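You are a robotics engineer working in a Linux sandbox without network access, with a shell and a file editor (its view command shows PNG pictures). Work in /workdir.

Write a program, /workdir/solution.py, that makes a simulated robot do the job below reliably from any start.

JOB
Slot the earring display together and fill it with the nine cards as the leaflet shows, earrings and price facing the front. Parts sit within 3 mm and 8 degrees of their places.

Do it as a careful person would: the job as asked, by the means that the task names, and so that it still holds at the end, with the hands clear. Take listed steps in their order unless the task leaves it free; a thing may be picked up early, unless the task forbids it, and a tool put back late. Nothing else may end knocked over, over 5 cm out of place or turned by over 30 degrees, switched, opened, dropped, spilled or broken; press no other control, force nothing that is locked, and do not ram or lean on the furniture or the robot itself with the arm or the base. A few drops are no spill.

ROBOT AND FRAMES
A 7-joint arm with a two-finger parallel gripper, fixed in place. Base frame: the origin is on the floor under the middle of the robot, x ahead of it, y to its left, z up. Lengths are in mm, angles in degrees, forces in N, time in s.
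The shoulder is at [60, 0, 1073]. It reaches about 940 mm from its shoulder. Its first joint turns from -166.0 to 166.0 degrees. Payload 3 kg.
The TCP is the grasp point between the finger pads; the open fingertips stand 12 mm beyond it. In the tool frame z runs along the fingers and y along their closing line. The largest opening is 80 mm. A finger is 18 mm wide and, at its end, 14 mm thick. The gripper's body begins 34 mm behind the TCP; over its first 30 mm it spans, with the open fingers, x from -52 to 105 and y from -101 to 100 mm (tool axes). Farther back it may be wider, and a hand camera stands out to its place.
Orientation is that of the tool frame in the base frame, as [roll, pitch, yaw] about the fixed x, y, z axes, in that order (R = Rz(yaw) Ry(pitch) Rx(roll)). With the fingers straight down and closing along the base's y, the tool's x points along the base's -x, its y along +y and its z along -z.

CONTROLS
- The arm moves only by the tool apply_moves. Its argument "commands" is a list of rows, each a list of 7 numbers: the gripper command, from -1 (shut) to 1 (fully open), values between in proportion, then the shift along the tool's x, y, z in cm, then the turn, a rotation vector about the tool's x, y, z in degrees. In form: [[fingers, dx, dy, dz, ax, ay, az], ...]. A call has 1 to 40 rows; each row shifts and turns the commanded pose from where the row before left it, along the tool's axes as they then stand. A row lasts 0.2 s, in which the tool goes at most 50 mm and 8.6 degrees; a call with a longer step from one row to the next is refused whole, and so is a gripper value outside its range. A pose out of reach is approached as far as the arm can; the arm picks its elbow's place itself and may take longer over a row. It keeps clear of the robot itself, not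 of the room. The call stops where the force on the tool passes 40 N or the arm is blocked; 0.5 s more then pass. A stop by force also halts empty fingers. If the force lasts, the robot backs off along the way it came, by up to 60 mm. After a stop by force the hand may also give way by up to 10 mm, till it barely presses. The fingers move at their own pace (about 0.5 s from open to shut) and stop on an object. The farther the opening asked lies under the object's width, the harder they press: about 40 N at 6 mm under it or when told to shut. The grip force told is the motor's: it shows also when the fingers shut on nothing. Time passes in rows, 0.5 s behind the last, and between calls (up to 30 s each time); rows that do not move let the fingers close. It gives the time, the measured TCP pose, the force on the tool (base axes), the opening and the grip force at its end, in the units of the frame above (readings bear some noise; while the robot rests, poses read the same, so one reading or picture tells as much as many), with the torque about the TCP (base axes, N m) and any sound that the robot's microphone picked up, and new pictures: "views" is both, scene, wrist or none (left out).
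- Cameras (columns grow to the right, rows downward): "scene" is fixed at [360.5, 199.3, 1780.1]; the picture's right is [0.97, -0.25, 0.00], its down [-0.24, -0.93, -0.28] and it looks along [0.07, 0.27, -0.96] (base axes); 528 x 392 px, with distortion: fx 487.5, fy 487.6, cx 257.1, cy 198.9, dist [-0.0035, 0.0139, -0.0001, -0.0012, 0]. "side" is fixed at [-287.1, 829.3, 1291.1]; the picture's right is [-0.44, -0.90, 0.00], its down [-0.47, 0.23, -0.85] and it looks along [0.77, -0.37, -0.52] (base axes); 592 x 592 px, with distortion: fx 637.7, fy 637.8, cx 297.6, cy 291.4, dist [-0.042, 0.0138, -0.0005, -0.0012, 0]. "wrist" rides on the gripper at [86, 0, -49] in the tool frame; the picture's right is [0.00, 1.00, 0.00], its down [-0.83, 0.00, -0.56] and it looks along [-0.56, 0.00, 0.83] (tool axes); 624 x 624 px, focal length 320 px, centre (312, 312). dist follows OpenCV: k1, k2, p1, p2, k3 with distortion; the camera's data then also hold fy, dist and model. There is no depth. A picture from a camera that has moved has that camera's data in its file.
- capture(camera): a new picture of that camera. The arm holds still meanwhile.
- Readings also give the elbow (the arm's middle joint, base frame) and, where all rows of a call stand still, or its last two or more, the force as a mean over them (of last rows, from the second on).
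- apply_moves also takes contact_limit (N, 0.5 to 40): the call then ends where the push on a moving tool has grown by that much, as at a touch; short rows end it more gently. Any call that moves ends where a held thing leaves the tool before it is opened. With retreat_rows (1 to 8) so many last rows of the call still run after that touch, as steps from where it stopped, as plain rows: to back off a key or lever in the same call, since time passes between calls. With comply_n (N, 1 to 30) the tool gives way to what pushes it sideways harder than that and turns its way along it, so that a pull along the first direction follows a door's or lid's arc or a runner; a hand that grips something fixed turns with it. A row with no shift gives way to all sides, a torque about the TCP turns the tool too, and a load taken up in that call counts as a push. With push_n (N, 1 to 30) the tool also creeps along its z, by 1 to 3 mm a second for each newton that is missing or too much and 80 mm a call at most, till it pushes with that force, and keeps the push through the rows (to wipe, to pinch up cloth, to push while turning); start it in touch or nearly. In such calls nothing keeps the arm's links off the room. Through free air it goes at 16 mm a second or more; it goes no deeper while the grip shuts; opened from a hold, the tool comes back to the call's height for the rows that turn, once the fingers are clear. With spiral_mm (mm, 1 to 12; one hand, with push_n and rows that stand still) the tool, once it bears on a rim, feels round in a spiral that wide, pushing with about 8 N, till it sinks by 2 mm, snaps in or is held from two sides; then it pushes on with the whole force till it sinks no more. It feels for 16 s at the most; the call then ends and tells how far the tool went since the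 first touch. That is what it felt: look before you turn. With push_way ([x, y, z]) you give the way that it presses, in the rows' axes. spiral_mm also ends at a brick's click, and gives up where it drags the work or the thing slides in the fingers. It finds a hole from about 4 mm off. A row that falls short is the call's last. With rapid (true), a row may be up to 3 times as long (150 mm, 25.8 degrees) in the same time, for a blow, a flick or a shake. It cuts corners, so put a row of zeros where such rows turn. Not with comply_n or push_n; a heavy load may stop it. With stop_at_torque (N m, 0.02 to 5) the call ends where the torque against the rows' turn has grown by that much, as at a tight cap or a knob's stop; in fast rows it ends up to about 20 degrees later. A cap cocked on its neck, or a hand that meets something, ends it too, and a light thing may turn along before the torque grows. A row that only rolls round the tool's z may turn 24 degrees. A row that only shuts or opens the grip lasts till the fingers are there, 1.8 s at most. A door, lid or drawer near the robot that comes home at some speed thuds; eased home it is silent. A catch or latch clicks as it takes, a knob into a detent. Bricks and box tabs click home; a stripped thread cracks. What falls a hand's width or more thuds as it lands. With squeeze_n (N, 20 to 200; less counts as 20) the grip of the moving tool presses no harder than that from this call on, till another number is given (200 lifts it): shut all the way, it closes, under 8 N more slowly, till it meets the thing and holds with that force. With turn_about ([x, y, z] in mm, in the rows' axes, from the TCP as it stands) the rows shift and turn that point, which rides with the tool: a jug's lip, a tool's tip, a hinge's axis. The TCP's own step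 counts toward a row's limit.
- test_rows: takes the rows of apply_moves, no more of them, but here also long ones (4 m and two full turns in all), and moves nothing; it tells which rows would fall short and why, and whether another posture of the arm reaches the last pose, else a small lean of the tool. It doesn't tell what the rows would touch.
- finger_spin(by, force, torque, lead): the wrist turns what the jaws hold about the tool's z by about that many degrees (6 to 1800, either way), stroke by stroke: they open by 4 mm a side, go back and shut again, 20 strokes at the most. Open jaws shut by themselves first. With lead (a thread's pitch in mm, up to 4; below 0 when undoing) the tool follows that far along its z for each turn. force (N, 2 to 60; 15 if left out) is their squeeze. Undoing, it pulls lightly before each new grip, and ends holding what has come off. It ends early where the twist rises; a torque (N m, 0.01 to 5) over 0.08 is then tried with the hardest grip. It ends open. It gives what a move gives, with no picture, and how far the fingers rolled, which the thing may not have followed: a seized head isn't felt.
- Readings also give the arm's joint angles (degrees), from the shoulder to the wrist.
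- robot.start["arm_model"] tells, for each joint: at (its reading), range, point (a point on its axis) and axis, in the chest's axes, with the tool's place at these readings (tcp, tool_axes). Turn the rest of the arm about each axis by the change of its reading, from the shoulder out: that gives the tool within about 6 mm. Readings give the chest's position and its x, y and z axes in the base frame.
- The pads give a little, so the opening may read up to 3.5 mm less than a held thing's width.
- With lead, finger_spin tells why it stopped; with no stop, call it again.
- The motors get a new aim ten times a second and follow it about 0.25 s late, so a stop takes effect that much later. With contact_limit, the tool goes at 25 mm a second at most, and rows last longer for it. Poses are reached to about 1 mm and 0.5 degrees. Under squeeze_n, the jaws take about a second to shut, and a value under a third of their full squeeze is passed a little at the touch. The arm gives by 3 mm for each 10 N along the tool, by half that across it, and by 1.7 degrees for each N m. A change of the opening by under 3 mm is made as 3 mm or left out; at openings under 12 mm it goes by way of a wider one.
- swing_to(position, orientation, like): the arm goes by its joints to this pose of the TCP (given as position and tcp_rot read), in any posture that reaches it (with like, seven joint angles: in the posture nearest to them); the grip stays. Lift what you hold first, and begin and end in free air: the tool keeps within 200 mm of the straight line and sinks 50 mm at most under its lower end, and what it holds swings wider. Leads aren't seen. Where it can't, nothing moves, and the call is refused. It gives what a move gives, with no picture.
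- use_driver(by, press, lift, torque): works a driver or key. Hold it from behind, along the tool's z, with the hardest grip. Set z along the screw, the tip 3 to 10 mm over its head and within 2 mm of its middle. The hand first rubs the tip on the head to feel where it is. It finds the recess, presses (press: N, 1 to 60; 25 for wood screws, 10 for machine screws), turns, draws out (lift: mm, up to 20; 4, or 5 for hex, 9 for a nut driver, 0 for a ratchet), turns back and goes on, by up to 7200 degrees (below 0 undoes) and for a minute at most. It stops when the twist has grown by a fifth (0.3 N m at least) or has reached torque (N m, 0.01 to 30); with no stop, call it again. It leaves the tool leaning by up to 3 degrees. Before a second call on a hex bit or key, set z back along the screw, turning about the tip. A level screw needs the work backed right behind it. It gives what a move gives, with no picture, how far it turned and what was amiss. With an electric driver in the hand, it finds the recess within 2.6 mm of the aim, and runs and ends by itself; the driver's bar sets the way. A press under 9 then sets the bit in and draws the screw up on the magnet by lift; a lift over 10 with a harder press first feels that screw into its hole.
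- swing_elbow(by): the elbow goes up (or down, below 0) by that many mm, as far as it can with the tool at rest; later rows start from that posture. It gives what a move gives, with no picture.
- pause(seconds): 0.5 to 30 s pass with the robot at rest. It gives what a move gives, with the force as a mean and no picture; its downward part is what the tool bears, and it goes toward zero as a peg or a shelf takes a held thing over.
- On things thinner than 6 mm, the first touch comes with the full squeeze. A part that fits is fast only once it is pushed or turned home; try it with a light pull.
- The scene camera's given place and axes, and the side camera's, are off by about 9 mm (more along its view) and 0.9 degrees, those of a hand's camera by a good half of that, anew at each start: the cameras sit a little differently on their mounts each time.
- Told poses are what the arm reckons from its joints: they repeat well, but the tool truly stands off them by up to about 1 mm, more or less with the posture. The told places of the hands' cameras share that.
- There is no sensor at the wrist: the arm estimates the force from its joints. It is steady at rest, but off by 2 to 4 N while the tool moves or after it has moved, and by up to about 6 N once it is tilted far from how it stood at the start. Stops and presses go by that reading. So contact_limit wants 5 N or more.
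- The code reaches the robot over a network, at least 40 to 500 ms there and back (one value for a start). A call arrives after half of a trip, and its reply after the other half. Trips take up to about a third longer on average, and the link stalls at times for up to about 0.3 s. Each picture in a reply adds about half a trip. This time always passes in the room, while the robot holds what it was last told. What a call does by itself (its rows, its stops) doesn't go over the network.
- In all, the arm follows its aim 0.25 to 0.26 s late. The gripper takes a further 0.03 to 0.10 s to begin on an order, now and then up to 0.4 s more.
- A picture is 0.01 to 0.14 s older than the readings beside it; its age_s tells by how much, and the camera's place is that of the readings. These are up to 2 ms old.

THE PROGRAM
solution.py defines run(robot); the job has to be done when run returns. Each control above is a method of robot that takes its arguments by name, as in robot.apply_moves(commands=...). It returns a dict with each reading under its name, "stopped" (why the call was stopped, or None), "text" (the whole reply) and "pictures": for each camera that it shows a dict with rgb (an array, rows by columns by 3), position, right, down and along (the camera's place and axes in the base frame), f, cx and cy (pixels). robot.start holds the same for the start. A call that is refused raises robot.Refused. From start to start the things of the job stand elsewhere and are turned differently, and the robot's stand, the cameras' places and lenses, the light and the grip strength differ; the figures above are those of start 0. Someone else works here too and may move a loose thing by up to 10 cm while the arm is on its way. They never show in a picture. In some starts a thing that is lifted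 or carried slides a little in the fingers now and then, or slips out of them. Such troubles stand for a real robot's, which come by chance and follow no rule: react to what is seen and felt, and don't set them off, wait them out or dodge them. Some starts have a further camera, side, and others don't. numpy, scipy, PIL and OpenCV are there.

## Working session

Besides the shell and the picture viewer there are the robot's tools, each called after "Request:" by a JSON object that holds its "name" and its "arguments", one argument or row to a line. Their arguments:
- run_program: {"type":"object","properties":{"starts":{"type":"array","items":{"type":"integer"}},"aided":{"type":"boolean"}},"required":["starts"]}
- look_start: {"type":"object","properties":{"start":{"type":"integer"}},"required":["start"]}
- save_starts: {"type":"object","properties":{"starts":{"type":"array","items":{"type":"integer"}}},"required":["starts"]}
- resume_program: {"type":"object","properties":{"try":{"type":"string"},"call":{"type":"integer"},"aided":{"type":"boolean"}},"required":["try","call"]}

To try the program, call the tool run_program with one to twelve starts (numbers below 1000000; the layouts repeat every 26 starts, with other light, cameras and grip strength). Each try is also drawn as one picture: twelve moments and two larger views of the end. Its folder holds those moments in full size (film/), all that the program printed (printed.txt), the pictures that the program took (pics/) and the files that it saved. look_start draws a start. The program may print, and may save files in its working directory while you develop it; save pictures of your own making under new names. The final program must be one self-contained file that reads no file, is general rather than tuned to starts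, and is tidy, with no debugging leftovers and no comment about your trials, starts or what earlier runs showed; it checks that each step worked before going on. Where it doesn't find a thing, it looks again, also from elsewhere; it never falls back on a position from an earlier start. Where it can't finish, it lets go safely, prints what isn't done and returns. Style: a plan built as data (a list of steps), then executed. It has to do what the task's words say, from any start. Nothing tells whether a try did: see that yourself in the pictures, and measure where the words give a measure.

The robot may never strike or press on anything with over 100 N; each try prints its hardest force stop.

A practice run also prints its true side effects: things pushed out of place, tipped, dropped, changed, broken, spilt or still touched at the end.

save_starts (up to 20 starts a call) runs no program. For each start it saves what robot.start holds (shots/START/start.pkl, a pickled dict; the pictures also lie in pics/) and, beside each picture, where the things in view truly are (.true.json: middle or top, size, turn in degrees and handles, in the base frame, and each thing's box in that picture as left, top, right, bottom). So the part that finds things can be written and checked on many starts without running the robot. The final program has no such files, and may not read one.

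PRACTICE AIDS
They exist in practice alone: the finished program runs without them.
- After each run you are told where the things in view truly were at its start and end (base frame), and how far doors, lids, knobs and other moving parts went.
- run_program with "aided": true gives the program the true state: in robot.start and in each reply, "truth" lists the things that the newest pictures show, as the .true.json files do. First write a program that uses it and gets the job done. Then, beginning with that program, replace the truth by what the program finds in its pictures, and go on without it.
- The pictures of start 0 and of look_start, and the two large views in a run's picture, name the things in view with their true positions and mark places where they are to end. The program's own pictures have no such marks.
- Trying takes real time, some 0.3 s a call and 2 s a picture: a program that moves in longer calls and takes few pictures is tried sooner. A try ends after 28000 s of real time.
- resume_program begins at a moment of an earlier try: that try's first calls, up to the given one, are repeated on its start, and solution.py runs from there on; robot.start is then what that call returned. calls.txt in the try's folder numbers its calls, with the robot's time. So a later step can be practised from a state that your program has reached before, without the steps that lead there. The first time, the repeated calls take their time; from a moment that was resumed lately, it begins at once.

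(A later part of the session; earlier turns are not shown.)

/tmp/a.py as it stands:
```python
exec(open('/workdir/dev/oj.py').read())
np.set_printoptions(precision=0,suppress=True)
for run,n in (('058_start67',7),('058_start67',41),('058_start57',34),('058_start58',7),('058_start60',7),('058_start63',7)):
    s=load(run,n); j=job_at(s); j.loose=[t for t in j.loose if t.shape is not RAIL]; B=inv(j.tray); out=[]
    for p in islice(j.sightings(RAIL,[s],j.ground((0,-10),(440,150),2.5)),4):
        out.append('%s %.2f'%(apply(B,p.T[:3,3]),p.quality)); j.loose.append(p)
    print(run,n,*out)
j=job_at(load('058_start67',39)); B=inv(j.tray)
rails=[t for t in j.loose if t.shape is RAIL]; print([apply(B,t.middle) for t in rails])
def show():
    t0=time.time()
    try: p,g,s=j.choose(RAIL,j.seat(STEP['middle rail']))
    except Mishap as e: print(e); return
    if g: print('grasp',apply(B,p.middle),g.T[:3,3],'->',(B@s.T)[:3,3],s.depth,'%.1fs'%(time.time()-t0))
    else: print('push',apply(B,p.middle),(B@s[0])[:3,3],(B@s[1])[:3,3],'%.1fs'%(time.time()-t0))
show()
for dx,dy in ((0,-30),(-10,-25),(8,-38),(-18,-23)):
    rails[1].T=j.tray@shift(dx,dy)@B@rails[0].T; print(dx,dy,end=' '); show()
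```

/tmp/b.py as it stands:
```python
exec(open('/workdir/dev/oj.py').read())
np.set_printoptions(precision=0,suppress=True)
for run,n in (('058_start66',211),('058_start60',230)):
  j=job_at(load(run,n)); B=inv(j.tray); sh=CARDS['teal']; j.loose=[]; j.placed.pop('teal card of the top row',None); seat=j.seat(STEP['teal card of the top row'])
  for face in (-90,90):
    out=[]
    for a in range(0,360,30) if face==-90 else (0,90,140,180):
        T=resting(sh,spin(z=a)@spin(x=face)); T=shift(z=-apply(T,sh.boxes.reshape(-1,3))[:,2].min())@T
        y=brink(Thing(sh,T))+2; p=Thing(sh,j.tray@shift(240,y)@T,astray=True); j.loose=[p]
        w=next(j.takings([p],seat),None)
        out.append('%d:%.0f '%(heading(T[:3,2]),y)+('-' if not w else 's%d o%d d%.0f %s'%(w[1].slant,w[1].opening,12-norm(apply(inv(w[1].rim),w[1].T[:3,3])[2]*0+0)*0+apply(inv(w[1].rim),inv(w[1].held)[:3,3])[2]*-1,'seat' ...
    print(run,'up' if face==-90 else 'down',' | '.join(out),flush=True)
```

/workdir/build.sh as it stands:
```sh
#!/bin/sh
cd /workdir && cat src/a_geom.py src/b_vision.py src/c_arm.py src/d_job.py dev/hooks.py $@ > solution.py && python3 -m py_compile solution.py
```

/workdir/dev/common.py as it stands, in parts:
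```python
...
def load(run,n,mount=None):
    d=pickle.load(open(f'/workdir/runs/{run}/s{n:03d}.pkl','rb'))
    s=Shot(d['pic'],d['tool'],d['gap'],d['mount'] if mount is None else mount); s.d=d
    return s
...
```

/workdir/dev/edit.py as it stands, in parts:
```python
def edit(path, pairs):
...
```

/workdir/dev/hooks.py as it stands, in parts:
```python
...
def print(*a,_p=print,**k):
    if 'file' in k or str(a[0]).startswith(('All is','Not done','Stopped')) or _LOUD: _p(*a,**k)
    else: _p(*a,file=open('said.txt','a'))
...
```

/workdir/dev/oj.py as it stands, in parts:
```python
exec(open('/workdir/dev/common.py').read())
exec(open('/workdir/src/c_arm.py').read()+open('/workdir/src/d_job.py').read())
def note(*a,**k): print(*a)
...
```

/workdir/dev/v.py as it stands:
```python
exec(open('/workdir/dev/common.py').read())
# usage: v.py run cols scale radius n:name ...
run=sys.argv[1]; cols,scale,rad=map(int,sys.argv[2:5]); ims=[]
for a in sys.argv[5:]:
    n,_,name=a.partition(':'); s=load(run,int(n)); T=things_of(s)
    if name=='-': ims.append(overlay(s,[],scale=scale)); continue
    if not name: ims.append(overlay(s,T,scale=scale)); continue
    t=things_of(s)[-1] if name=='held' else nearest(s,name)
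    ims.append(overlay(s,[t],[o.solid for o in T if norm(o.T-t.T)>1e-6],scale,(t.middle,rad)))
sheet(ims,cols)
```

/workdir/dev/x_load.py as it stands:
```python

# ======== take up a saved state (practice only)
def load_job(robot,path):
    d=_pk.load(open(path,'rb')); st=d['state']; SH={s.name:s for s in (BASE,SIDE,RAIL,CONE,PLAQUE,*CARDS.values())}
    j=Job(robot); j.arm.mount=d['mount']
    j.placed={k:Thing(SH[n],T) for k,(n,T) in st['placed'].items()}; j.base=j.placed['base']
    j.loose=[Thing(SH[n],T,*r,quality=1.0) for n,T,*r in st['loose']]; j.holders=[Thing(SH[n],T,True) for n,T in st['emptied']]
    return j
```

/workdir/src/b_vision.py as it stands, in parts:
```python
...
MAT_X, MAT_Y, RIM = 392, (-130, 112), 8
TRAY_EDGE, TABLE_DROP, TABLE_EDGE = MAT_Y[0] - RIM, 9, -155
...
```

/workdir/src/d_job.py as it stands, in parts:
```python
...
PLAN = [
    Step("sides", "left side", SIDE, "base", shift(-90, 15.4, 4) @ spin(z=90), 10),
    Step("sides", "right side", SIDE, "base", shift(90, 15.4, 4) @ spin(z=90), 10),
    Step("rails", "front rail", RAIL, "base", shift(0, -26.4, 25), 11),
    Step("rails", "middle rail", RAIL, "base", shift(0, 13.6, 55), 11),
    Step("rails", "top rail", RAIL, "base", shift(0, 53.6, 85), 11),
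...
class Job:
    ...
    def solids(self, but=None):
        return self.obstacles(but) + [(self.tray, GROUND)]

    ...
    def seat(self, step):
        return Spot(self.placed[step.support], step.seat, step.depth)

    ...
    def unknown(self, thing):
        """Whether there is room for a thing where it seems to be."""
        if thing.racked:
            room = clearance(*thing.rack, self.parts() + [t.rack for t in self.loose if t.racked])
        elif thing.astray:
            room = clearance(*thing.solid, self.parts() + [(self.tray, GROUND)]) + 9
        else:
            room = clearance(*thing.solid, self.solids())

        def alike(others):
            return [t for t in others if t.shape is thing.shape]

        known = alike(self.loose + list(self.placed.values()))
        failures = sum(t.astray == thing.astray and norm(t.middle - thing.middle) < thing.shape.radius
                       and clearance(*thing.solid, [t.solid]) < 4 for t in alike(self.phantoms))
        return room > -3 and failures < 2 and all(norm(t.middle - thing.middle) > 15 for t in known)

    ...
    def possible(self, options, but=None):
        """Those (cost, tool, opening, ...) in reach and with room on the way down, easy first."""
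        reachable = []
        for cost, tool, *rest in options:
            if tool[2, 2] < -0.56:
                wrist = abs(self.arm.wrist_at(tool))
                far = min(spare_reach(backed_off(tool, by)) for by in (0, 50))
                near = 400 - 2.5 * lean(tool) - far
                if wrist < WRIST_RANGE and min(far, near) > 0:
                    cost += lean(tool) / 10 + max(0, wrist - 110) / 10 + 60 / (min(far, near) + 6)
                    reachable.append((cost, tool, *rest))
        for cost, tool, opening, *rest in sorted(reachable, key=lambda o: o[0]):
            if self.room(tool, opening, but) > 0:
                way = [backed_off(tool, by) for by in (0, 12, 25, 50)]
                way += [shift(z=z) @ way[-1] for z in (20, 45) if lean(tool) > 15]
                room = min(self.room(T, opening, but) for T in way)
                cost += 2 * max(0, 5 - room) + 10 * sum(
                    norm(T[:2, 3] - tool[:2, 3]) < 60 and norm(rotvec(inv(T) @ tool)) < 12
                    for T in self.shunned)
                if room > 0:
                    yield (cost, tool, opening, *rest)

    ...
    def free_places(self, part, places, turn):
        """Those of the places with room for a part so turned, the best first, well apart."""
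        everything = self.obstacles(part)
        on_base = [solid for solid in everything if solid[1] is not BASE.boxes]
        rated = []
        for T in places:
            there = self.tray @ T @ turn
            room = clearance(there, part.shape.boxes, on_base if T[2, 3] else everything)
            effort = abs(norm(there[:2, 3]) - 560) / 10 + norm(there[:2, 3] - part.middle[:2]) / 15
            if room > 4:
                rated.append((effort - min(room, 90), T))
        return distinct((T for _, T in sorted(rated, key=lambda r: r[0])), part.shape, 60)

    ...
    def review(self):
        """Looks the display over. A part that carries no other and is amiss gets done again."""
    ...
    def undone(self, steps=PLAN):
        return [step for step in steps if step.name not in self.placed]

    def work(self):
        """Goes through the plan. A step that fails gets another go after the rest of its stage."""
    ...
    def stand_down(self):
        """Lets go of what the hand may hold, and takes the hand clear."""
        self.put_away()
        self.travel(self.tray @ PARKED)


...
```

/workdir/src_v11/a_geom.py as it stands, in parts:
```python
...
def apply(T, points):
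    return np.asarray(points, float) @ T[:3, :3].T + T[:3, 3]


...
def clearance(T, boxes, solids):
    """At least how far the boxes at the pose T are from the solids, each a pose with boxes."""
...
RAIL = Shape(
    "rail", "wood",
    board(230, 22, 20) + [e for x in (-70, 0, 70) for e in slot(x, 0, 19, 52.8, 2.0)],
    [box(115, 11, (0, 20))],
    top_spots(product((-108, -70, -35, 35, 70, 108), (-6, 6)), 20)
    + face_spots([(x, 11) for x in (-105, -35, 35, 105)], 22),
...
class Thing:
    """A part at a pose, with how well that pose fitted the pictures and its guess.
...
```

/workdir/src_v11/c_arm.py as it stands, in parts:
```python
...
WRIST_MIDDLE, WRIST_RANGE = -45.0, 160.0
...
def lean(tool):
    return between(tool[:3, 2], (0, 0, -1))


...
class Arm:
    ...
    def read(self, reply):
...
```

Request:
{"name": "run_program", "arguments": {
  "starts": [60]
}}

```text
start 60: the program ran to its end; ended at 64 s after 113 calls; force stops 0; side effects: none; picture: runs/060_start60/film.png
truly, at the start (base frame, mm): stepped side middle [324.0, 685.0, 805.0], turned -135.0 degrees; stepped side middle [356.0, 716.0, 805.0], turned -135.0 degrees; slotted rail middle [164.0, 627.0, 769.0], turned -40.0 degrees; pink display card middle [618.0, 308.0, 795.0], turned -45.0 degrees; teal display card middle [671.0, 254.0, 795.0], turned -45.0 degrees; black display card middle [725.0, 201.0, 795.0], turned -45.0 degrees; slotted rail middle [259.0, 615.0, 769.0], turned -46.0 degrees; teal display card middle [707.0, 290.0, 795.0], turned -45.0 degrees; black display card middle [760.0, 236.0, 795.0], turned -45.0 degrees; pink display card middle [653.0, 343.0, 795.0], turned -45.0 degrees; slotted rail middle [290.0, 647.0, 769.0],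 turned -45.0 degrees; black display card middle [795.0, 271.0, 795.0], turned -45.0 degrees; pink display card middle [688.0, 378.0, 795.0], turned -45.0 degrees; teal display card middle [742.0, 325.0, 795.0], turned -45.0 degrees; price plaque middle [638.0, 221.0, 776.0], turned -45.0 degrees; ring cone middle [527.0, 257.0, 784.0], turned 22.0 degrees
truly, at the end (base frame, mm): stepped side middle [324.0, 685.0, 805.0], turned -135.0 degrees; stepped side middle [356.0, 716.0, 805.0], turned -135.0 degrees; slotted rail middle [164.0, 627.0, 769.0], turned -40.0 degrees; pink display card middle [618.0, 308.0, 795.0], turned -45.0 degrees; teal display card middle [671.0, 254.0, 795.0], turned -45.0 degrees; black display card middle [725.0, 201.0, 795.0], turned -45.0 degrees; slotted rail middle [259.0, 615.0, 769.0], turned -46.0 degrees; teal display card middle [707.0, 290.0, 795.0], turned -45.0 degrees; black display card middle [760.0, 236.0, 795.0], turned -45.0 degrees; pink display card middle [653.0, 343.0, 795.0], turned -45.0 degrees; slotted rail middle [290.0, 647.0, 769.0], turned -45.0 degrees; black display card middle [795.0, 271.0, 795.0], turned -45.0 degrees; pink display card middle [688.0, 378.0, 795.0], turned -45.0 degrees; teal display card middle [742.0, 325.0, 795.0], turned -45.0 degrees; price plaque middle [638.0, 221.0, 776.0], turned -45.0 degrees; ring cone middle [527.0, 257.0, 784.0], turned 22.0 degrees
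```

```bash
cd /workdir && cut -c1-230 runs/060_start60/reach.txt | awk '{print}' | head -120
```

```text
-300 -40 36 90 r584 far232 near78 ok 
-300 -40 36 270 r584 far232 near78 ok 
-300 -40 46 90 r584 far227 near58 ok 
-300 -40 46 270 r584 far227 near58 ok 
-300 -40 56 90 r584 far219 near41 ok 
-300 -40 56 270 r584 far219 near41 ok 
-300 0 36 90 r584 far282 near28 ok 
-300 0 46 90 r584 far287 near-2 ok 
-300 0 56 90 r584 far288 near-28 ok 
-300 40 36 90 r584 far290 near20 ok 
-300 40 36 270 r584 far290 near20 ok 
-300 40 46 90 r584 far287 near-2 ok 
-300 40 46 270 r584 far287 near-2 ok 
-300 40 56 90 r584 far277 near-17 SHORT would fall short: row 26 (row 26: joint 2, 5 at its end (1 is at the shoulder); short by 30.0 mm and 1.0 degrees; no clear posture reaches the last pose from here; it does with the tool turn
-300 40 56 270 r584 far277 near-17 SHORT would fall short: row 15, 16 (row 15: the arm would meet the robot's body; short by 10.0 mm and 0.0 degrees; no clear posture reaches the last pose from here; it does with the tool turned b
-200 -40 36 90 r543 far293 near17 ok 
-200 -40 46 90 r543 far291 near-6 ok 
-200 -40 56 90 r543 far285 near-25 ok 
-200 0 36 90 r543 far331 near-21 ok 
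-200 0 36 270 r543 far331 near-21 ok 
-200 0 46 90 r543 far333 near-48 ok 
-200 0 46 270 r543 far333 near-48 SHORT would fall short: row 17, 18, 19, 20 (row 17: the arm would meet the robot's body; short by 5.0 mm and 2.0 degrees; another posture of the arm reaches the last pose)
-200 0 56 90 r543 far333 near-73 ok 
-200 0 56 270 r543 far333 near-73 SHORT would fall short: row 17, 18, 19, 20, 21 (row 17: the arm would meet the robot's body; short by 10.0 mm and 4.0 degrees; another posture of the arm reaches the last pose)
-200 40 36 90 r543 far333 near-23 ok 
-200 40 36 270 r543 far333 near-23 ok 
-200 40 46 90 r543 far331 near-46 ok 
-200 40 46 270 r543 far331 near-46 ok 
-200 40 56 90 r543 far327 near-67 SHORT would fall short: row 26 (row 26: joint 2, 5 at its end (1 is at the shoulder); short by 11.0 mm and 1.0 degrees; another posture of the arm reaches the last pose)
-200 40 56 270 r543 far327 near-67 ok 
0 -40 36 90 r514 far365 near-55 ok 
0 -40 46 90 r514 far367 near-82 ok 
0 -40 56 90 r514 far366 near-106 ok 
0 0 36 90 r514 far374 near-64 ok 
0 0 36 270 r514 far374 near-64 ok 
0 0 46 90 r514 far366 near-81 ok 
0 0 46 270 r514 far366 near-81 ok 
0 0 56 90 r514 far351 near-91 SHORT would fall short: row 19, 21 (row 19: joint 5 at its end (1 is at the shoulder); short by 7.0 mm and 5.0 degrees; no clear posture reaches the last pose from here; it does with the tool turned b
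0 0 56 270 r514 far351 near-91 SHORT would fall short: row 19, 20, 21 (row 19: the arm would meet the robot's body; short by 5.0 mm and 4.0 degrees; no clear posture reaches the last pose from here; it does with the tool turned by
0 40 36 90 r514 far369 near-59 ok 
0 40 36 270 r514 far369 near-59 ok 
0 40 46 90 r514 far371 near-86 ok 
0 40 46 270 r514 far371 near-86 ok 
0 40 56 90 r514 far371 near-111 ok 
0 40 56 270 r514 far371 near-111 ok 
200 -40 36 90 r559 far347 near-37 ok 
200 -40 36 270 r559 far347 near-37 ok 
200 -40 46 90 r559 far347 near-62 ok 
200 -40 46 270 r559 far347 near-62 ok 
200 -40 56 90 r559 far345 near-85 ok 
200 -40 56 270 r559 far345 near-85 ok 
200 0 36 90 r559 far347 near-37 ok 
200 0 36 270 r559 far347 near-37 ok 
200 0 46 90 r559 far347 near-62 ok 
200 0 46 270 r559 far347 near-62 ok 
200 0 56 90 r559 far346 near-86 ok 
200 0 56 270 r559 far346 near-86 ok 
200 40 36 90 r559 far315 near-5 ok 
200 40 36 270 r559 far315 near-5 ok 
200 40 46 90 r559 far314 near-29 ok 
200 40 46 270 r559 far314 near-29 ok 
200 40 56 90 r559 far309 near-49 ok 
200 40 56 270 r559 far309 near-49 ok 
260 -40 36 90 r585 far326 near-16 ok 
260 -40 36 270 r585 far326 near-16 ok 
260 -40 46 90 r585 far325 near-40 ok 
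260 -40 46 270 r585 far325 near-40 ok 
260 -40 56 90 r585 far320 near-60 ok 
260 -40 56 270 r585 far320 near-60 SHORT would fall short: row 26 (row 26: joint 2, 5 at its end (1 is at the shoulder); short by 12.0 mm and 1.0 degrees; another posture of the arm reaches the last pose)
260 0 36 90 r585 far324 near-14 ok 
260 0 36 270 r585 far324 near-14 ok 
260 0 46 90 r585 far326 near-41 ok 
260 0 46 270 r585 far326 near-41 ok 
260 0 56 90 r585 far327 near-67 ok 
260 0 56 270 r585 far327 near-67 ok 
260 40 36 90 r585 far284 near26 ok 
260 40 36 270 r585 far284 near26 ok 
260 40 46 90 r585 far281 near4 ok 
260 40 46 270 r585 far281 near4 ok 
260 40 56 90 r585 far275 near-15 ok 
260 40 56 270 r585 far275 near-15 ok 
330 -40 36 90 r622 far296 near14 ok 
330 -40 36 270 r622 far296 near14 ok 
330 -40 46 90 r622 far293 near-8 ok 
330 -40 46 270 r622 far293 near-8 ok 
330 -40 56 90 r622 far284 near-24 SHORT would fall short: row 16 (row 16: joint 5 at its end (1 is at the shoulder); short by 28.0 mm and 0.0 degrees; no clear posture reaches the last pose from here; it does with the tool turned 
330 -40 56 270 r622 far284 near-24 SHORT would fall short: row 26 (row 26: joint 2, 5 at its end (1 is at the shoulder); short by 30.0 mm and 1.0 degrees; no clear posture reaches the last pose from here; it does with the tool tur
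330 0 36 90 r622 far289 near21 ok 
330 0 36 270 r622 far289 near21 ok 
330 0 46 90 r622 far294 near-9 ok 
330 0 46 270 r622 far294 near-9 ok 
330 0 56 90 r622 far295 near-35 ok 
330 0 56 270 r622 far295 near-35 ok 
330 40 36 90 r622 far240 near70 ok 
330 40 36 270 r622 far240 near70 ok 
330 40 46 90 r622 far236 near49 ok 
330 40 46 270 r622 far236 near49 ok 
330 40 56 90 r622 far228 near32 ok 
330 40 56 270 r622 far228 near32 ok 
```

```bash
cd /workdir && python3 - <<'EOF'
exec(open('dev/edit.py').read())
edit('src/d_job.py',[
("""                near = 400 - 2.5 * lean(tool) - far
                if wrist < WRIST_RANGE and min(far, near) > 0:
""","""                near = max(0, 400 - 2.5 * lean(tool) - far)
                if wrist < WRIST_RANGE and 0 < far < 400 - lean(tool) / 2:
"""),
("""        else:
            room = clearance(*thing.solid, self.solids())

        def alike""","""        else:
            room = clearance(*thing.solid, self.solids())
            if thing.shape is RAIL:
                room = min(room, apply(inv(self.tray), thing.middle)[1] - TRAY_EDGE)

        def alike"""),
("""            if room > 4:
                rated.append""","""            if room > 4 and abs(apply(T @ turn, part.shape.corners)[:, 0]).max() < MAT_X:
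                rated.append"""),
])
EOF
python3 /tmp/a.py; python3 /tmp/b.py
```

```text
058_start67 7 [-328.    8.    1.] 0.98 [-272.  -46.    0.] 0.91 [-272.  -91.    0.] 0.87 [-115.  -12.   14.] 0.44
058_start67 41 [-300.  -79.    0.] 0.90 [-272.  -45.    0.] 0.90 [0. 0. 0.] 0.00 [0. 0. 0.] 0.00
058_start57 34 [-272.   -3.    0.] 0.97 [-286.  -98.    0.] 0.96 [-0.  0.  0.] 0.00 [-0.  0.  0.] 0.00
058_start58 7 [-272.  -89.    1.] 1.00 [-272.    1.    0.] 0.98 [-272.  -44.    1.] 0.98 [-114.  -43.   14.] 0.42
058_start60 7 [-347. -102.    0.] 1.00 [-272.    1.    0.] 0.97 [-272.  -44.    0.] 0.96 [-114.   -6.   14.] 0.50
058_start63 7 [-272.  -45.    0.] 0.97 [-272.   -0.    0.] 0.97 [-272.  -90.    0.] 1.00 [-114.   -8.   14.] 0.50
[array([-273.,  -46.,   10.]), array([-301.,  -79.,   11.])]
grasp [-273.  -46.   10.] [108.  -0.  16.] -> [-270.   -0.    0.] 0.0 1.1s
0 -30 push [-273.  -46.   10.] [-145.  -48.   22.] [-180.  -47.   22.] 6.7s
-10 -25 push [-273.  -46.   10.] [-405.  -43.   22.] [-372.  -44.   22.] 6.0s
8 -38 push [-273.  -46.   10.] [-145.  -48.   22.] [-180.  -47.   22.] 7.6s
-18 -23 grasp [-273.  -46.   10.] [108.  -0.  16.] -> [-270. -113.    0.] 0.0 1.0s
058_start66 up 90:-123 s55 o26 d4 stop | 120:-115 s55 o22 d2 stop | 149:-118 s46 o19 d2 stop | 180:-130 s46 o21 d5 stop | -150:-118 s46 o19 d2 stop | -120:-115 - | -90:-123 s46 o21 d5 seat | -59:-115 - | -30:-118 s46 o19 d2 stop | 0:-130 s46 o21 d5 stop | 30:-118 s46 o19 d2 stop | 59:-115 s55 o22 d2 stop
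058_start66 down -90:-123 s46 o19 d7 seat | 0:-130 s46 o16 d5 stop | 49:-115 s55 o18 d3 stop | 90:-123 s55 o22 d6 stop
058_start60 up 90:-123 s46 o21 d5 stop | 120:-115 s55 o22 d2 stop | 149:-118 s46 o19 d2 stop | 180:-130 s46 o21 d5 stop | -150:-118 s46 o19 d2 stop | -120:-115 - | -90:-123 s46 o21 d5 seat | -59:-115 - | -30:-118 s46 o19 d2 stop | 0:-130 s46 o21 d5 stop | 30:-118 s46 o19 d2 stop | 59:-115 s55 o22 d2 stop
058_start60 down -90:-123 s46 o19 d7 seat | 0:-130 s46 o16 d5 stop | 49:-115 s55 o18 d3 stop | 90:-123 s46 o19 d7 stop
```

```bash
cd /workdir && cat rc.sh; grep -n "MISHAP\|^.*== " runs/058_start60/log.txt | sed -n 1,60p | cut -c1-140; grep -n "MISHAP" runs/058_start66/log.txt | cut -c1-140 | head; tail -3 runs/058_start60/calls.txt
```

```text
#!/usr/bin/env python3
"""rc.sh RUN [step]: compact story of the steps with a mishap."""
import sys,re,glob
for path in sorted(glob.glob(f'/workdir/runs/{sys.argv[1]}')):
    steps=[[]]; print('##',path[14:])
    for l in open(f'{path}/log.txt'):
        tag,_,t=l.strip().partition('] ')
        if t.startswith('=='): steps.append([])
        steps[-1].append((tag[1:].split()[0],t.strip(),tag[1:].split()[1]))
    for st in steps[1:]:
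        if not any(t.startswith('MISHAP') for _,t,_ in st) or len(sys.argv)>2 and sys.argv[2] not in st[0][1]: continue
        out=[]; on=False; nin=0
        for s,t,c in st:
            v=[float(x) for x in re.findall(r'-?\d+\.\d+',t)]; r=lambda a:'('+' '.join('%.0f'%x for x in a)+')'; r1=lambda a:'('+' '.join('%.1f'%x for x in a).replace('0.','.').replace('-.0','0').replace('.0','')+')'
            if t.startswith('=='): out.append(t[3:].replace(' card of the','').replace(' row','')+':')
            if t.startswith('MISHAP'):
                on=True; out.append('!'+re.sub(r'the |\w+ card ?|out of the fingers|fingers ','',t[7:])[:24])
            if t.startswith('reply') and 'left the tool' not in t: out.append(f'[{c} {t[7:].split("tool")[-1][:26]}]')
            if not on: continue
            if t.startswith('search') and not out[-1].endswith('?'): out.append('?')
            if t.startswith('lies') and v[9]>.6: out.append(f'\n [{s}]{r(v[:3])}n{r([10*x for x in v[3:6]])}t{r([10*x for x in v[6:9]])}'.replace('-0','0')+(f'q{v[9]}' if v[9]<.85 else ''))
            if t.startswith('grasp'): out.append(f'G{r(v[11:14:2])}l{v[6]:.0f}o{v[7]:.0f}s{v[8]:.0f}r{v[9]:.0f}' if v[10] else 'RACKED')
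            if t.startswith('swung'): out.append('SWUNG')
            if t.startswith('grip'): out.append(f'[{c}]gap{v[0]}')
            if t.startswith('slide'): out.append(f'[{c}]push{r(v[:3])}>{r(v[3:5])}')
            if t.startswith('slid ') and max(map(abs,v[:3]))>2: out.append(f'short{r(v[:3])}')
            if t.startswith('stopover'): out.append(f'stop{r(v[:3])}')
            if t.startswith('in ('): out.append('in%.0f'%v[-1])
            if t.startswith('home'): out.append('h%.0f'%v[-1])
            if t.startswith('check') and v[2]>0.4: out.append('OK' if v[0]<3 and v[1]<8 and v[2]>.7 else 'CHECK%.1f/%.0f/%.2f'%tuple(v))
            if t.startswith('GAVE'): out.append('GAVE UP')
        print(' '.join(out))
20:[s8 c18] == left side
32:[s15 c49] == right side
38:[s18 c60] MISHAP the side slipped out of the fingers
90:[s55 c199] MISHAP the side does not sit in its place
120:[s74 c246] MISHAP the side slipped out of the fingers
157:[s98 c314] == front rail
170:[s105 c345] == middle rail
174:[s107 c360] MISHAP the fingers missed the rail
202:[s117 c397] == top rail
215:[s124 c425] == left cone
227:[s131 c451] == right cone
239:[s138 c474] == plaque
251:[s145 c499] == pink card of the front row
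264:[s152 c526] == teal card of the front row
279:[s159 c569] == black card of the front row
292:[s166 c598] == pink card of the middle row
305:[s173 c624] == teal card of the middle row
318:[s180 c657] == black card of the middle row
324:[s183 c668] MISHAP the black card slipped out of the fingers
342:[s192 c705] == pink card of the top row
355:[s199 c734] == teal card of the top row
368:[s206 c765] == black card of the top row
369:[s206 c765] MISHAP no black card can be taken
372:[s208 c770] MISHAP no black card can be taken
373:[s208 c770] == black card of the top row
37:[s18 c61] MISHAP the side slid in the fingers
159:[s80 c286] MISHAP the teal card slipped out of the fingers
219:[s120 c415] MISHAP the teal card is not where it was
325:[s214 c715] MISHAP the fingers missed the teal card
340:[s231 c760] MISHAP the fingers missed the teal card
362:[s256 c833] MISHAP the fingers missed the teal card
370:[s262 c848] MISHAP the teal card is not where it was
375:[s264 c853] MISHAP no black card can be taken
396:[s277 c893] MISHAP the teal card is not where it was
403:[s284 c908] MISHAP the teal card is not where it was
1092 2808.1 s apply_moves
1093 2808.3 s capture
1094 2811.3 s apply_moves
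```

```bash
cd /workdir && cat > dev/x_go.py <<'EOF'

def run(robot):
    job=load_job(robot,_PKL)
    for name in _DONE:
        st=next(s for s in PLAN if s.name==name); job.placed[name]=Thing(st.shape,job.seat(st).T)
    try:
        try:
            for _ in range(3):
                if job.undone():
                    job.work(); job.review()
        finally:
            job.stand_down()
    except (Mishap, robot.Refused) as why:
        print(f"Stopped: {why}")
    print("Not done:",[s.name for s in job.undone()])
EOF
cat > /tmp/cfg.py <<'EOF'
_PKL='/workdir/runs/058_start60/s206.pkl'; _DONE=['teal card of the top row']
EOF
python3 - <<'EOF'
import pickle
d=pickle.load(open('/workdir/runs/058_start60/s206.pkl','rb')); st=d['state']
print(list(st['placed'])); print([(l[0],l[2:]) for l in st['loose']], len(st['emptied']))
EOF
sed -n 762,767p runs/058_start60/calls.txt; ./build.sh dev/x_load.py dev/x_go.py /tmp/cfg.py
```

```text
['base', 'left side', 'right side', 'front rail', 'middle rail', 'top rail', 'left cone', 'right cone', 'plaque', 'pink card of the front row', 'teal card of the front row', 'black card of the front row', 'pink card of the middle row', 'teal card of the middle row', 'black card of the middle row', 'pink card of the top row', 'teal card of the top row']
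[('black card', (True, False))] 12
762 1828.5 s apply_moves
763 1830.5 s apply_moves
764 1832.0 s apply_moves
765 1834.2 s apply_moves
766 1836.1 s apply_moves
767 1837.7 s apply_moves
```

```bash
cd /workdir && grep capture runs/058_start60/calls.txt | sed -n '205,207p'; cat >> /tmp/cfg.py <<'EOF'
_lj=load_job
def load_job(robot,path):
    j=_lj(robot,path); j.loose=[]; j.troubled=PLAN[14]; return j
EOF
sed -i "s/_DONE=\['teal card of the top row'\]/_DONE=[]/" /tmp/cfg.py; ./build.sh dev/x_load.py dev/x_go.py /tmp/cfg.py; python3 -c "
exec(open('dev/oj.py').read()); print([s.name for s in PLAN][14:])"
```

```text
771 1844.8 s capture
773 1849.5 s capture
776 1856.5 s capture
['pink card of the top row', 'teal card of the top row', 'black card of the top row']
```

```bash
cd /workdir && sed -i "s/PLAN\[14\]/PLAN[16]/" /tmp/cfg.py; ./build.sh dev/x_load.py dev/x_go.py /tmp/cfg.py
```

```text
(no output)
```

Request:
{"name": "resume_program", "arguments": {
  "try": "058_start60",
  "call": 773
}}

```text
start 60: the program ran to its end; ended at 2887 s after 379 calls; force stops 1, the hardest at 52 N; side effects: none; picture: runs/061_start60/film.png
truly, at the start (base frame, mm): stepped side middle [324.0, 685.0, 805.0], turned -135.0 degrees; stepped side middle [356.0, 716.0, 805.0], turned -135.0 degrees; slotted rail middle [164.0, 627.0, 769.0], turned -40.0 degrees; pink display card middle [618.0, 308.0, 795.0], turned -45.0 degrees; teal display card middle [671.0, 254.0, 795.0], turned -45.0 degrees; black display card middle [725.0, 201.0, 795.0], turned -45.0 degrees; slotted rail middle [259.0, 615.0, 769.0], turned -46.0 degrees; teal display card middle [707.0, 290.0, 795.0], turned -45.0 degrees; black display card middle [760.0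, 236.0, 795.0], turned -45.0 degrees; pink display card middle [653.0, 343.0, 795.0], turned -45.0 degrees; slotted rail middle [290.0, 647.0, 769.0], turned -45.0 degrees; black display card middle [795.0, 271.0, 795.0], turned -45.0 degrees; pink display card middle [688.0, 378.0, 795.0], turned -45.0 degrees; teal display card middle [742.0, 325.0, 795.0], turned -45.0 degrees; price plaque middle [638.0, 221.0, 776.0], turned -45.0 degrees; ring cone middle [527.0, 257.0, 784.0], turned 22.0 degrees
truly, at the end (base frame, mm): stepped side middle [431.0, 530.0, 809.0], turned -45.0 degrees; stepped side middle [558.0, 402.0, 809.0], turned -45.0 degrees; slotted rail middle [465.0, 436.0, 794.0], turned -45.0 degrees; pink display card middle [412.0, 483.0, 830.0], turned -45.0 degrees; teal display card middle [462.0, 433.0, 830.0], turned -45.0 degrees; black display card middle [511.0, 384.0, 830.0], turned -45.0 degrees; slotted rail middle [493.0, 465.0, 824.0], turned -45.0 degrees; teal display card middle [440.0, 512.0, 860.0], turned -45.0 degrees; black display card middle [469.0, 539.0, 890.0], turned -45.0 degrees; pink display card middle [540.0, 412.0, 860.0], turned -45.0 degrees; slotted rail middle [521.0, 493.0, 854.0], turned -45.0 degrees; black display card middle [490.0, 461.0, 860.0], turned -45.0 degrees; pink display card middle [517.0, 490.0, 890.0], turned -45.0 degrees; teal display card middle [567.0, 441.0, 890.0], turned -45.0 degrees; price plaque middle [436.0, 407.0, 780.0], turned -45.0 degrees; ring cone middle [509.0, 336.0, 798.0], turned 50.0 degrees
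Not done: []
```

```bash
cd /workdir && ./rc.sh '061_*'; cut -c1-170 runs/061_start60/log.txt | grep -v "track\|look \|review" | head -120
```

```text
## 061_start60
black top: !does not sit in its plac CHECK5.2/7/0.50 ? [c354  passed its limit at 52 N ] !arm did not get there (s OK OK
[s0 c1] == black card of the top row
[s3 c8] tight 0.00 5.00
[s4 c11] tight 5.00 4.95
[s5 c15] tight 5.00 5.00
[s6 c19] found black card (40.1 -9.9 14.0) 0.02
[s6 c20] tight 5.00 0.00
[s11 c31] check 3.11 0.99 0.11
[s15 c39] search (71.8 4.1) 4 (-0.0 0.0 36.0) 0.00
[s15 c39] stray (-10.1 81.5 31.1) 0.66
[s15 c40] tight 0.00 6.00
[s16 c43] tight 5.79 0.00
[s17 c46] tight 0.00 33.33
[s18 c49] tight 36.00 16.56
[s19 c54] lies (5.2 88.1 26.5) (0.0 0.8 0.7) (0.0 -0.7 0.8) 0.25
[s19 c55] tight 12.00 0.00
[s23 c64] search (-69.4 53.1) 4 (32.4 -29.6 49.5) 0.37
[s23 c64] stray (-56.9 82.4 38.8) 0.71
[s27 c73] lies (-56.0 90.1 36.8) (-0.1 1.0 0.1) (0.5 -0.0 0.9) 0.10
[s31 c82] search (450.0 -50.0) 4 (342.6 7.7 35.7) 0.14
[s31 c82] stray (344.5 26.6 14.1) 0.92
[s34 c88] lies (344.9 27.2 14.7) (0.0 -0.1 1.0) (-0.1 -1.0 -0.1) 0.96
[s34 c88] slide (387.5 17.0 12.5) (306.6 18.7 12.5) (0.0 0.0 4.1)
[s34 c95] slid (-0.5 -1.4 -1.3) (1.0 0.7 0.6)
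[s38 c105] lies (267.3 26.1 14.5) (0.0 -0.1 1.0) (-0.1 -1.0 -0.1) 0.98
[s38 c105] slide (305.1 16.3 19.9) (224.1 17.3 19.9) (-0.0 0.0 -86.5)
[s38 c113] slid (-0.6 0.1 0.0) (-0.1 2.3 0.4)
[s42 c123] lies (186.8 21.2 14.1) (0.0 -0.1 1.0) (-0.1 -1.0 -0.1) 0.96
[s42 c123] slide (225.5 28.6 24.5) (190.6 26.2 24.5) (-0.0 0.0 -87.0)
[s42 c129] slid (0.0 0.8 0.2) (-1.0 0.3 -1.4)
[s47 c141] lies (155.2 21.6 9.0) (0.3 0.0 -1.0) (-0.0 -1.0 -0.0) 0.87
[s51 c150] search (156.7 54.8) 4 (180.7 57.8 35.4) 0.20
[s51 c150] stray (155.3 21.7 9.3) 0.89
[s54 c156] lies (155.1 21.5 9.3) (0.3 -0.0 -1.0) (-0.0 -1.0 -0.0) 0.98
[s54 c156] slide (180.6 73.9 26.5) (177.1 57.3 26.5) (-0.0 0.0 -88.0)
[s54 c161] slid (0.3 -6.7 -1.1) (0.6 1.4 0.7)
[s58 c171] lies (153.3 17.6 8.9) (0.2 -0.0 -1.0) (-0.1 -1.0 -0.0) 0.94
[s58 c171] slide (160.0 71.4 25.3) (159.9 60.4 25.3) (-7.4 24.3 33.6)
[s58 c176] slid (0.3 1.1 -0.5) (2.0 2.1 1.3)
[s62 c186] lies (153.1 16.6 9.0) (0.2 -0.0 -1.0) (-0.1 -1.0 -0.0) 0.91
[s62 c186] slide (156.0 69.8 25.3) (157.7 60.8 25.3) (-18.9 -20.0 -85.2)
[s62 c196] slid (-1.8 -4.5 -0.7) (1.2 1.2 1.6)
[s66 c206] lies (152.8 16.8 9.1) (0.2 -0.0 -1.0) (-0.0 -1.0 -0.0) 0.88
[s70 c214] search (156.3 46.6) 4 (48.1 -26.6 49.7) 0.60
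[s70 c214] stray (153.3 16.8 9.1) 0.91
[s74 c222] lies (153.0 16.6 9.1) (0.2 -0.0 -1.0) (-0.0 -1.0 -0.0) 0.85
[s74 c222] slide (149.1 71.1 17.5) (149.9 60.1 17.5) (-7.2 24.3 32.3)
[s74 c229] slid (0.3 0.4 -1.8) (1.3 4.1 4.5)
[s74 c231] tight 18.00 0.00
[s78 c240] lies (160.4 11.6 13.6) (-0.3 0.1 0.9) (0.1 -1.0 0.1) 0.95
[s78 c240] grasp (19.0 17.6 58.7) (-0.0 -0.7 -0.7) 39.90 47.03 46.00 0.76 1.00 (19.0 0.0 75.9)
[s81 c251] swing (0.0 0.3 -0.2) (-2.1 0.5 0.9)
[s81 c252] grip 0.70 (-0.1 -37.0 -15.4) (-2.0 0.5 0.9)
[s82 c254] in hand (-0.1 -0.5 -0.1) (0.3 0.0 -0.0) 0.78 0.78
[s83 c256] in hand (-0.1 0.2 -0.0) (0.5 0.0 -0.2) 0.82 0.82
[s83 c256] support (0.0 0.1 0.2) (0.0 0.0 0.0) 0.99
[s83 c261] in (0.0 6.3) (-0.4 7.8 14.8)
[s83 c270] in (0.0 0.0) (0.4 0.7 3.2)
[s83 c273] home 0 1.42 (1.3 2.0 -0.2)
[s88 c285] check 5.27 2.41 0.38
[s88 c285] MISHAP the black card does not sit in its place
[s95 c300] check 5.24 6.86 0.50
[s99 c308] search (-68.5 2.9) 4 (-0.0 0.0 36.0) 0.00
[s99 c308] stray (-55.8 56.7 128.8) 0.43
[s103 c318] search (-69.4 53.2) 4 (48.0 -25.8 50.0) 0.66
[s103 c318] stray (-72.1 71.0 135.4) 0.37
[s107 c327] search (156.1 46.7) 4 (52.5 -26.8 49.8) 0.24
[s107 c327] stray (44.2 87.6 37.0) 0.59
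[s109 c331] tight 0.00 6.00
[s110 c334] tight 6.00 0.00
[s111 c337] lies (48.0 85.1 36.5) (0.0 1.0 0.1) (-0.0 -0.1 1.0) 0.18
[s111 c337] tight 5.56 0.00
[s115 c346] search (71.8 4.7) 4 (-0.0 0.0 36.0) 0.00
[s115 c346] stray (-30.1 83.7 18.7) 0.78
[s115 c347] tight 0.00 17.50
[s116 c350] tight 16.06 0.00
[s116 c352] not reached (-53.5 97.2 119.5) 15.00 47.82 (43.0 51.6 17.2 66.6 -24.3 75.3 -41.9)
[s117 c354]    reply: in row 36: the force on the tool passed its limit at 52 N (the gap 17.80 F (0.3 0.7 7.6)
[s117 c354] not reached (-53.5 97.2 119.5) 15.00 47.82 (24.2 61.9 52.0 66.0 -53.7 85.2 -210.7)
[s117 c354] MISHAP the arm did not get there (stopped in row 36: the force on the tool passed its limit at 52 N (the readings are from after the stop); the commanded pose
[s122 c368] check 1.88 2.86 0.83
[s126 c377] check 1.01 4.47 0.85
```

```bash
cd /workdir && grep -n "^c34[7-9]\|^c35[0-5]" runs/061_start60/replies.txt | cut -c1-900; python3 dev/v.py 061_start60 4 0.6 312 85:- 86:- 87:- 88:- 92:- 95:- 116:- 117:-
```

```text
232:c347 t: 2804.4 | position: [559.1, 326.3, 905.2] | tcp_rot: [179.9, 30.3, -75.0] | wrist_force: [0.6, 1.3, 0.2] | ft_torque: [-0.22, 0.04, 0.04] | finger_gap: 17.8 | grasp_force: 0.1 | joint angles: [-8.3, 24.8, 37.7, 121.4, 26.4, 35.4, -100.3] | elbow: [256.9, 22.0, 1332.9] | out of reach, approached as far as the arm can: row 1 | chest position: [0.1, 0.1, 1073.1] | chest axes: [[1.0, 0.0, 0.0], [0.0, 1.0, 0.0], [0.0, 0.0, 1.0]]
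233:c348 t: 2809.1 | position: [518.5, 537.1, 898.7] | tcp_rot: [-179.8, -0.1, -134.4] | wrist_force: [-0.3, 1.8, -0.5] | ft_torque: [-0.11, -0.16, 0.02] | finger_gap: 17.8 | grasp_force: 0.0 | joint angles: [39.9, 39.2, 12.0, 87.9, -9.6, 54.0, 9.3] | elbow: [250.0, 181.0, 1267.0] | joints allow a turn about the tool's z of: [130.0, -240.0] | chest position: [0.0, 0.1, 1073.1] | chest axes: [[1.0, 0.0, 0.0], [0.0, 1.0, 0.0], [0.0, 0.0, 1.0]]
234:c349 t: 2810.6 | position: [519.6, 536.2, 881.1] | tcp_rot: [-179.9, 0.3, -134.8] | wrist_force: [0.4, 1.6, 2.2] | ft_torque: [-0.03, -0.13, 0.09] | finger_gap: 17.8 | grasp_force: 0.0 | joint angles: [39.9, 40.5, 11.7, 88.7, -9.8, 51.5, 9.7] | elbow: [254.0, 184.2, 1261.1] | joints allow a turn about the tool's z of: [140.0, -240.0] | chest position: [0.1, 0.1, 1073.1] | chest axes: [[1.0, 0.0, 0.0], [0.0, 1.0, 0.0], [0.0, 0.0, 1.0]]
235:c351 t: 2812.8 | position: [519.3, 535.7, 897.0] | tcp_rot: [-179.9, 0.3, -134.9] | wrist_force: [0.0, 0.9, 0.4] | ft_torque: [-0.07, -0.11, 0.01] | finger_gap: 17.8 | grasp_force: 0.1 | joint angles: [39.7, 39.1, 12.0, 88.6, -9.5, 53.1, 9.6] | elbow: [251.0, 180.1, 1268.1] | joints allow a turn about the tool's z of: [130.0, -240.0] | chest position: [0.1, 0.1, 1073.1] | chest axes: [[1.0, 0.0, 0.0], [0.0, 1.0, 0.0], [0.0, 0.0, 1.0]]
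236:c352 t: 2816.6 | position: [513.0, 566.2, 891.7] | tcp_rot: [178.5, -14.3, -74.1] | wrist_force: [0.5, 2.2, 22.4] | ft_torque: [-0.04, 1.16, -0.05] | finger_gap: 17.8 | grasp_force: 0.0 | joint angles: [43.0, 51.6, 17.2, 66.6, -24.3, 75.3, -41.9] | elbow: [260.0, 220.1, 1206.8] | joints allow a turn about the tool's z of: [170.0, -180.0] | chest position: [-0.2, -0.3, 1073.1] | chest axes: [[1.0, 0.0, 0.0003], [0.0, 1.0, 0.0004], [-0.0003, -0.0004, 1.0]]
237:c354 t: 2825.3 | position: [511.7, 563.9, 893.6] | tcp_rot: [-179.0, 14.6, 105.4] | wrist_force: [0.3, 0.7, 7.6] | ft_torque: [-0.02, 0.33, 0.01] | finger_gap: 17.8 | grasp_force: 0.1 | joint angles: [24.2, 61.9, 52.0, 66.0, -53.7, 85.2, -210.7] | elbow: [310.1, 183.0, 1177.1] | joints allow a turn about the tool's z of: [350.0, 0.0] | chest position: [0.1, 0.1, 1073.1] | chest axes: [[1.0, 0.0, 0.0], [0.0, 1.0, 0.0], [0.0, 0.0, 1.0]] | stops so far: 1, the hardest at 52 N | stopped in row 36: the force on the tool passed its limit at 52 N (the readings are from after the stop); the commanded pose is now the measured one
238:c355 t: 2826.3 | position: [512.0, 564.0, 894.2] | tcp_rot: [-179.6, 14.5, 105.3] | wrist_force: [0.5, 0.0, 9.5] | mean force: [0.48, -0.1, 9.4] | ft_torque: [0.06, 0.49, 0.04] | finger_gap: 17.8 | grasp_force: 0.2 | joint angles: [24.0, 61.6, 51.9, 66.6, -54.0, 84.7, -210.4] | elbow: [310.0, 181.9, 1179.0] | joints allow a turn about the tool's z of: [350.0, 0.0] | chest position: [0.0, -0.0, 1073.1] | chest axes: [[1.0, 0.0, 0.0001], [0.0, 1.0, 0.0001], [-0.0001, -0.0001, 1.0]] | stops so far: 1, the hardest at 52 NTraceback (most recent call last):
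  File "/workdir/dev/v.py", line 3, in <module>
    run=sys.argv[1]; cols,scale,rad=map(int,sys.argv[2:5]); ims=[]
                     ^^^^^^^^^^^^^^
ValueError: invalid literal for int() with base 10: '0.6'
```

View /workdir/v1.png

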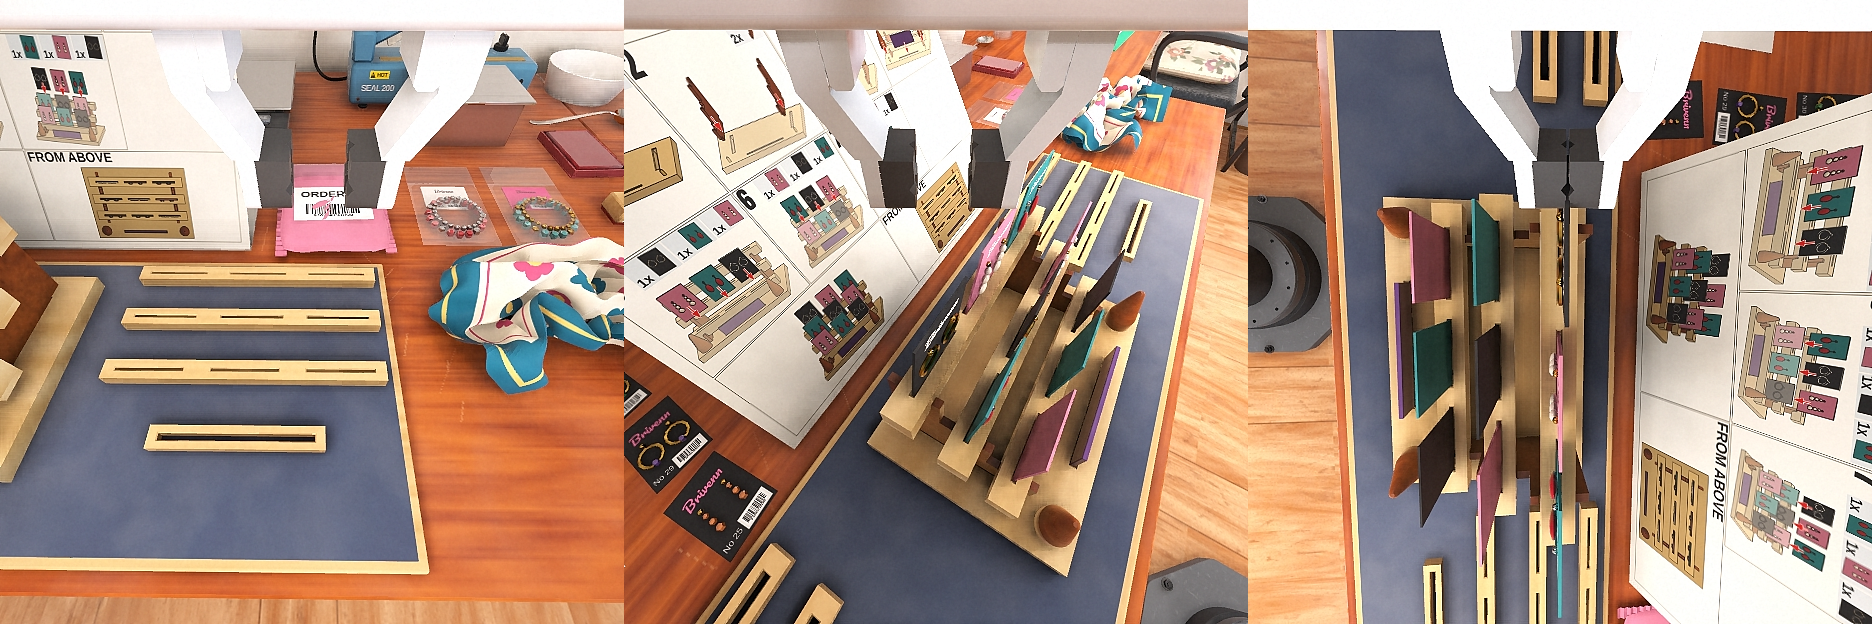

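```bash
cd /workdir && cat dev/v.py | head -30; python3 dev/v.py 061_start60 4 1 240 84: 85: 86: 87: 88: 95: 116: 117:
```

```text
exec(open('/workdir/dev/common.py').read())
# usage: v.py run cols scale radius n:name ...
run=sys.argv[1]; cols,scale,rad=map(int,sys.argv[2:5]); ims=[]
for a in sys.argv[5:]:
    n,_,name=a.partition(':'); s=load(run,int(n)); T=things_of(s)
    if name=='-': ims.append(overlay(s,[],scale=scale)); continue
    if not name: ims.append(overlay(s,T,scale=scale)); continue
    t=things_of(s)[-1] if name=='held' else nearest(s,name)
    ims.append(overlay(s,[t],[o.solid for o in T if norm(o.T-t.T)>1e-6],scale,(t.middle,rad)))
sheet(ims,cols)
```

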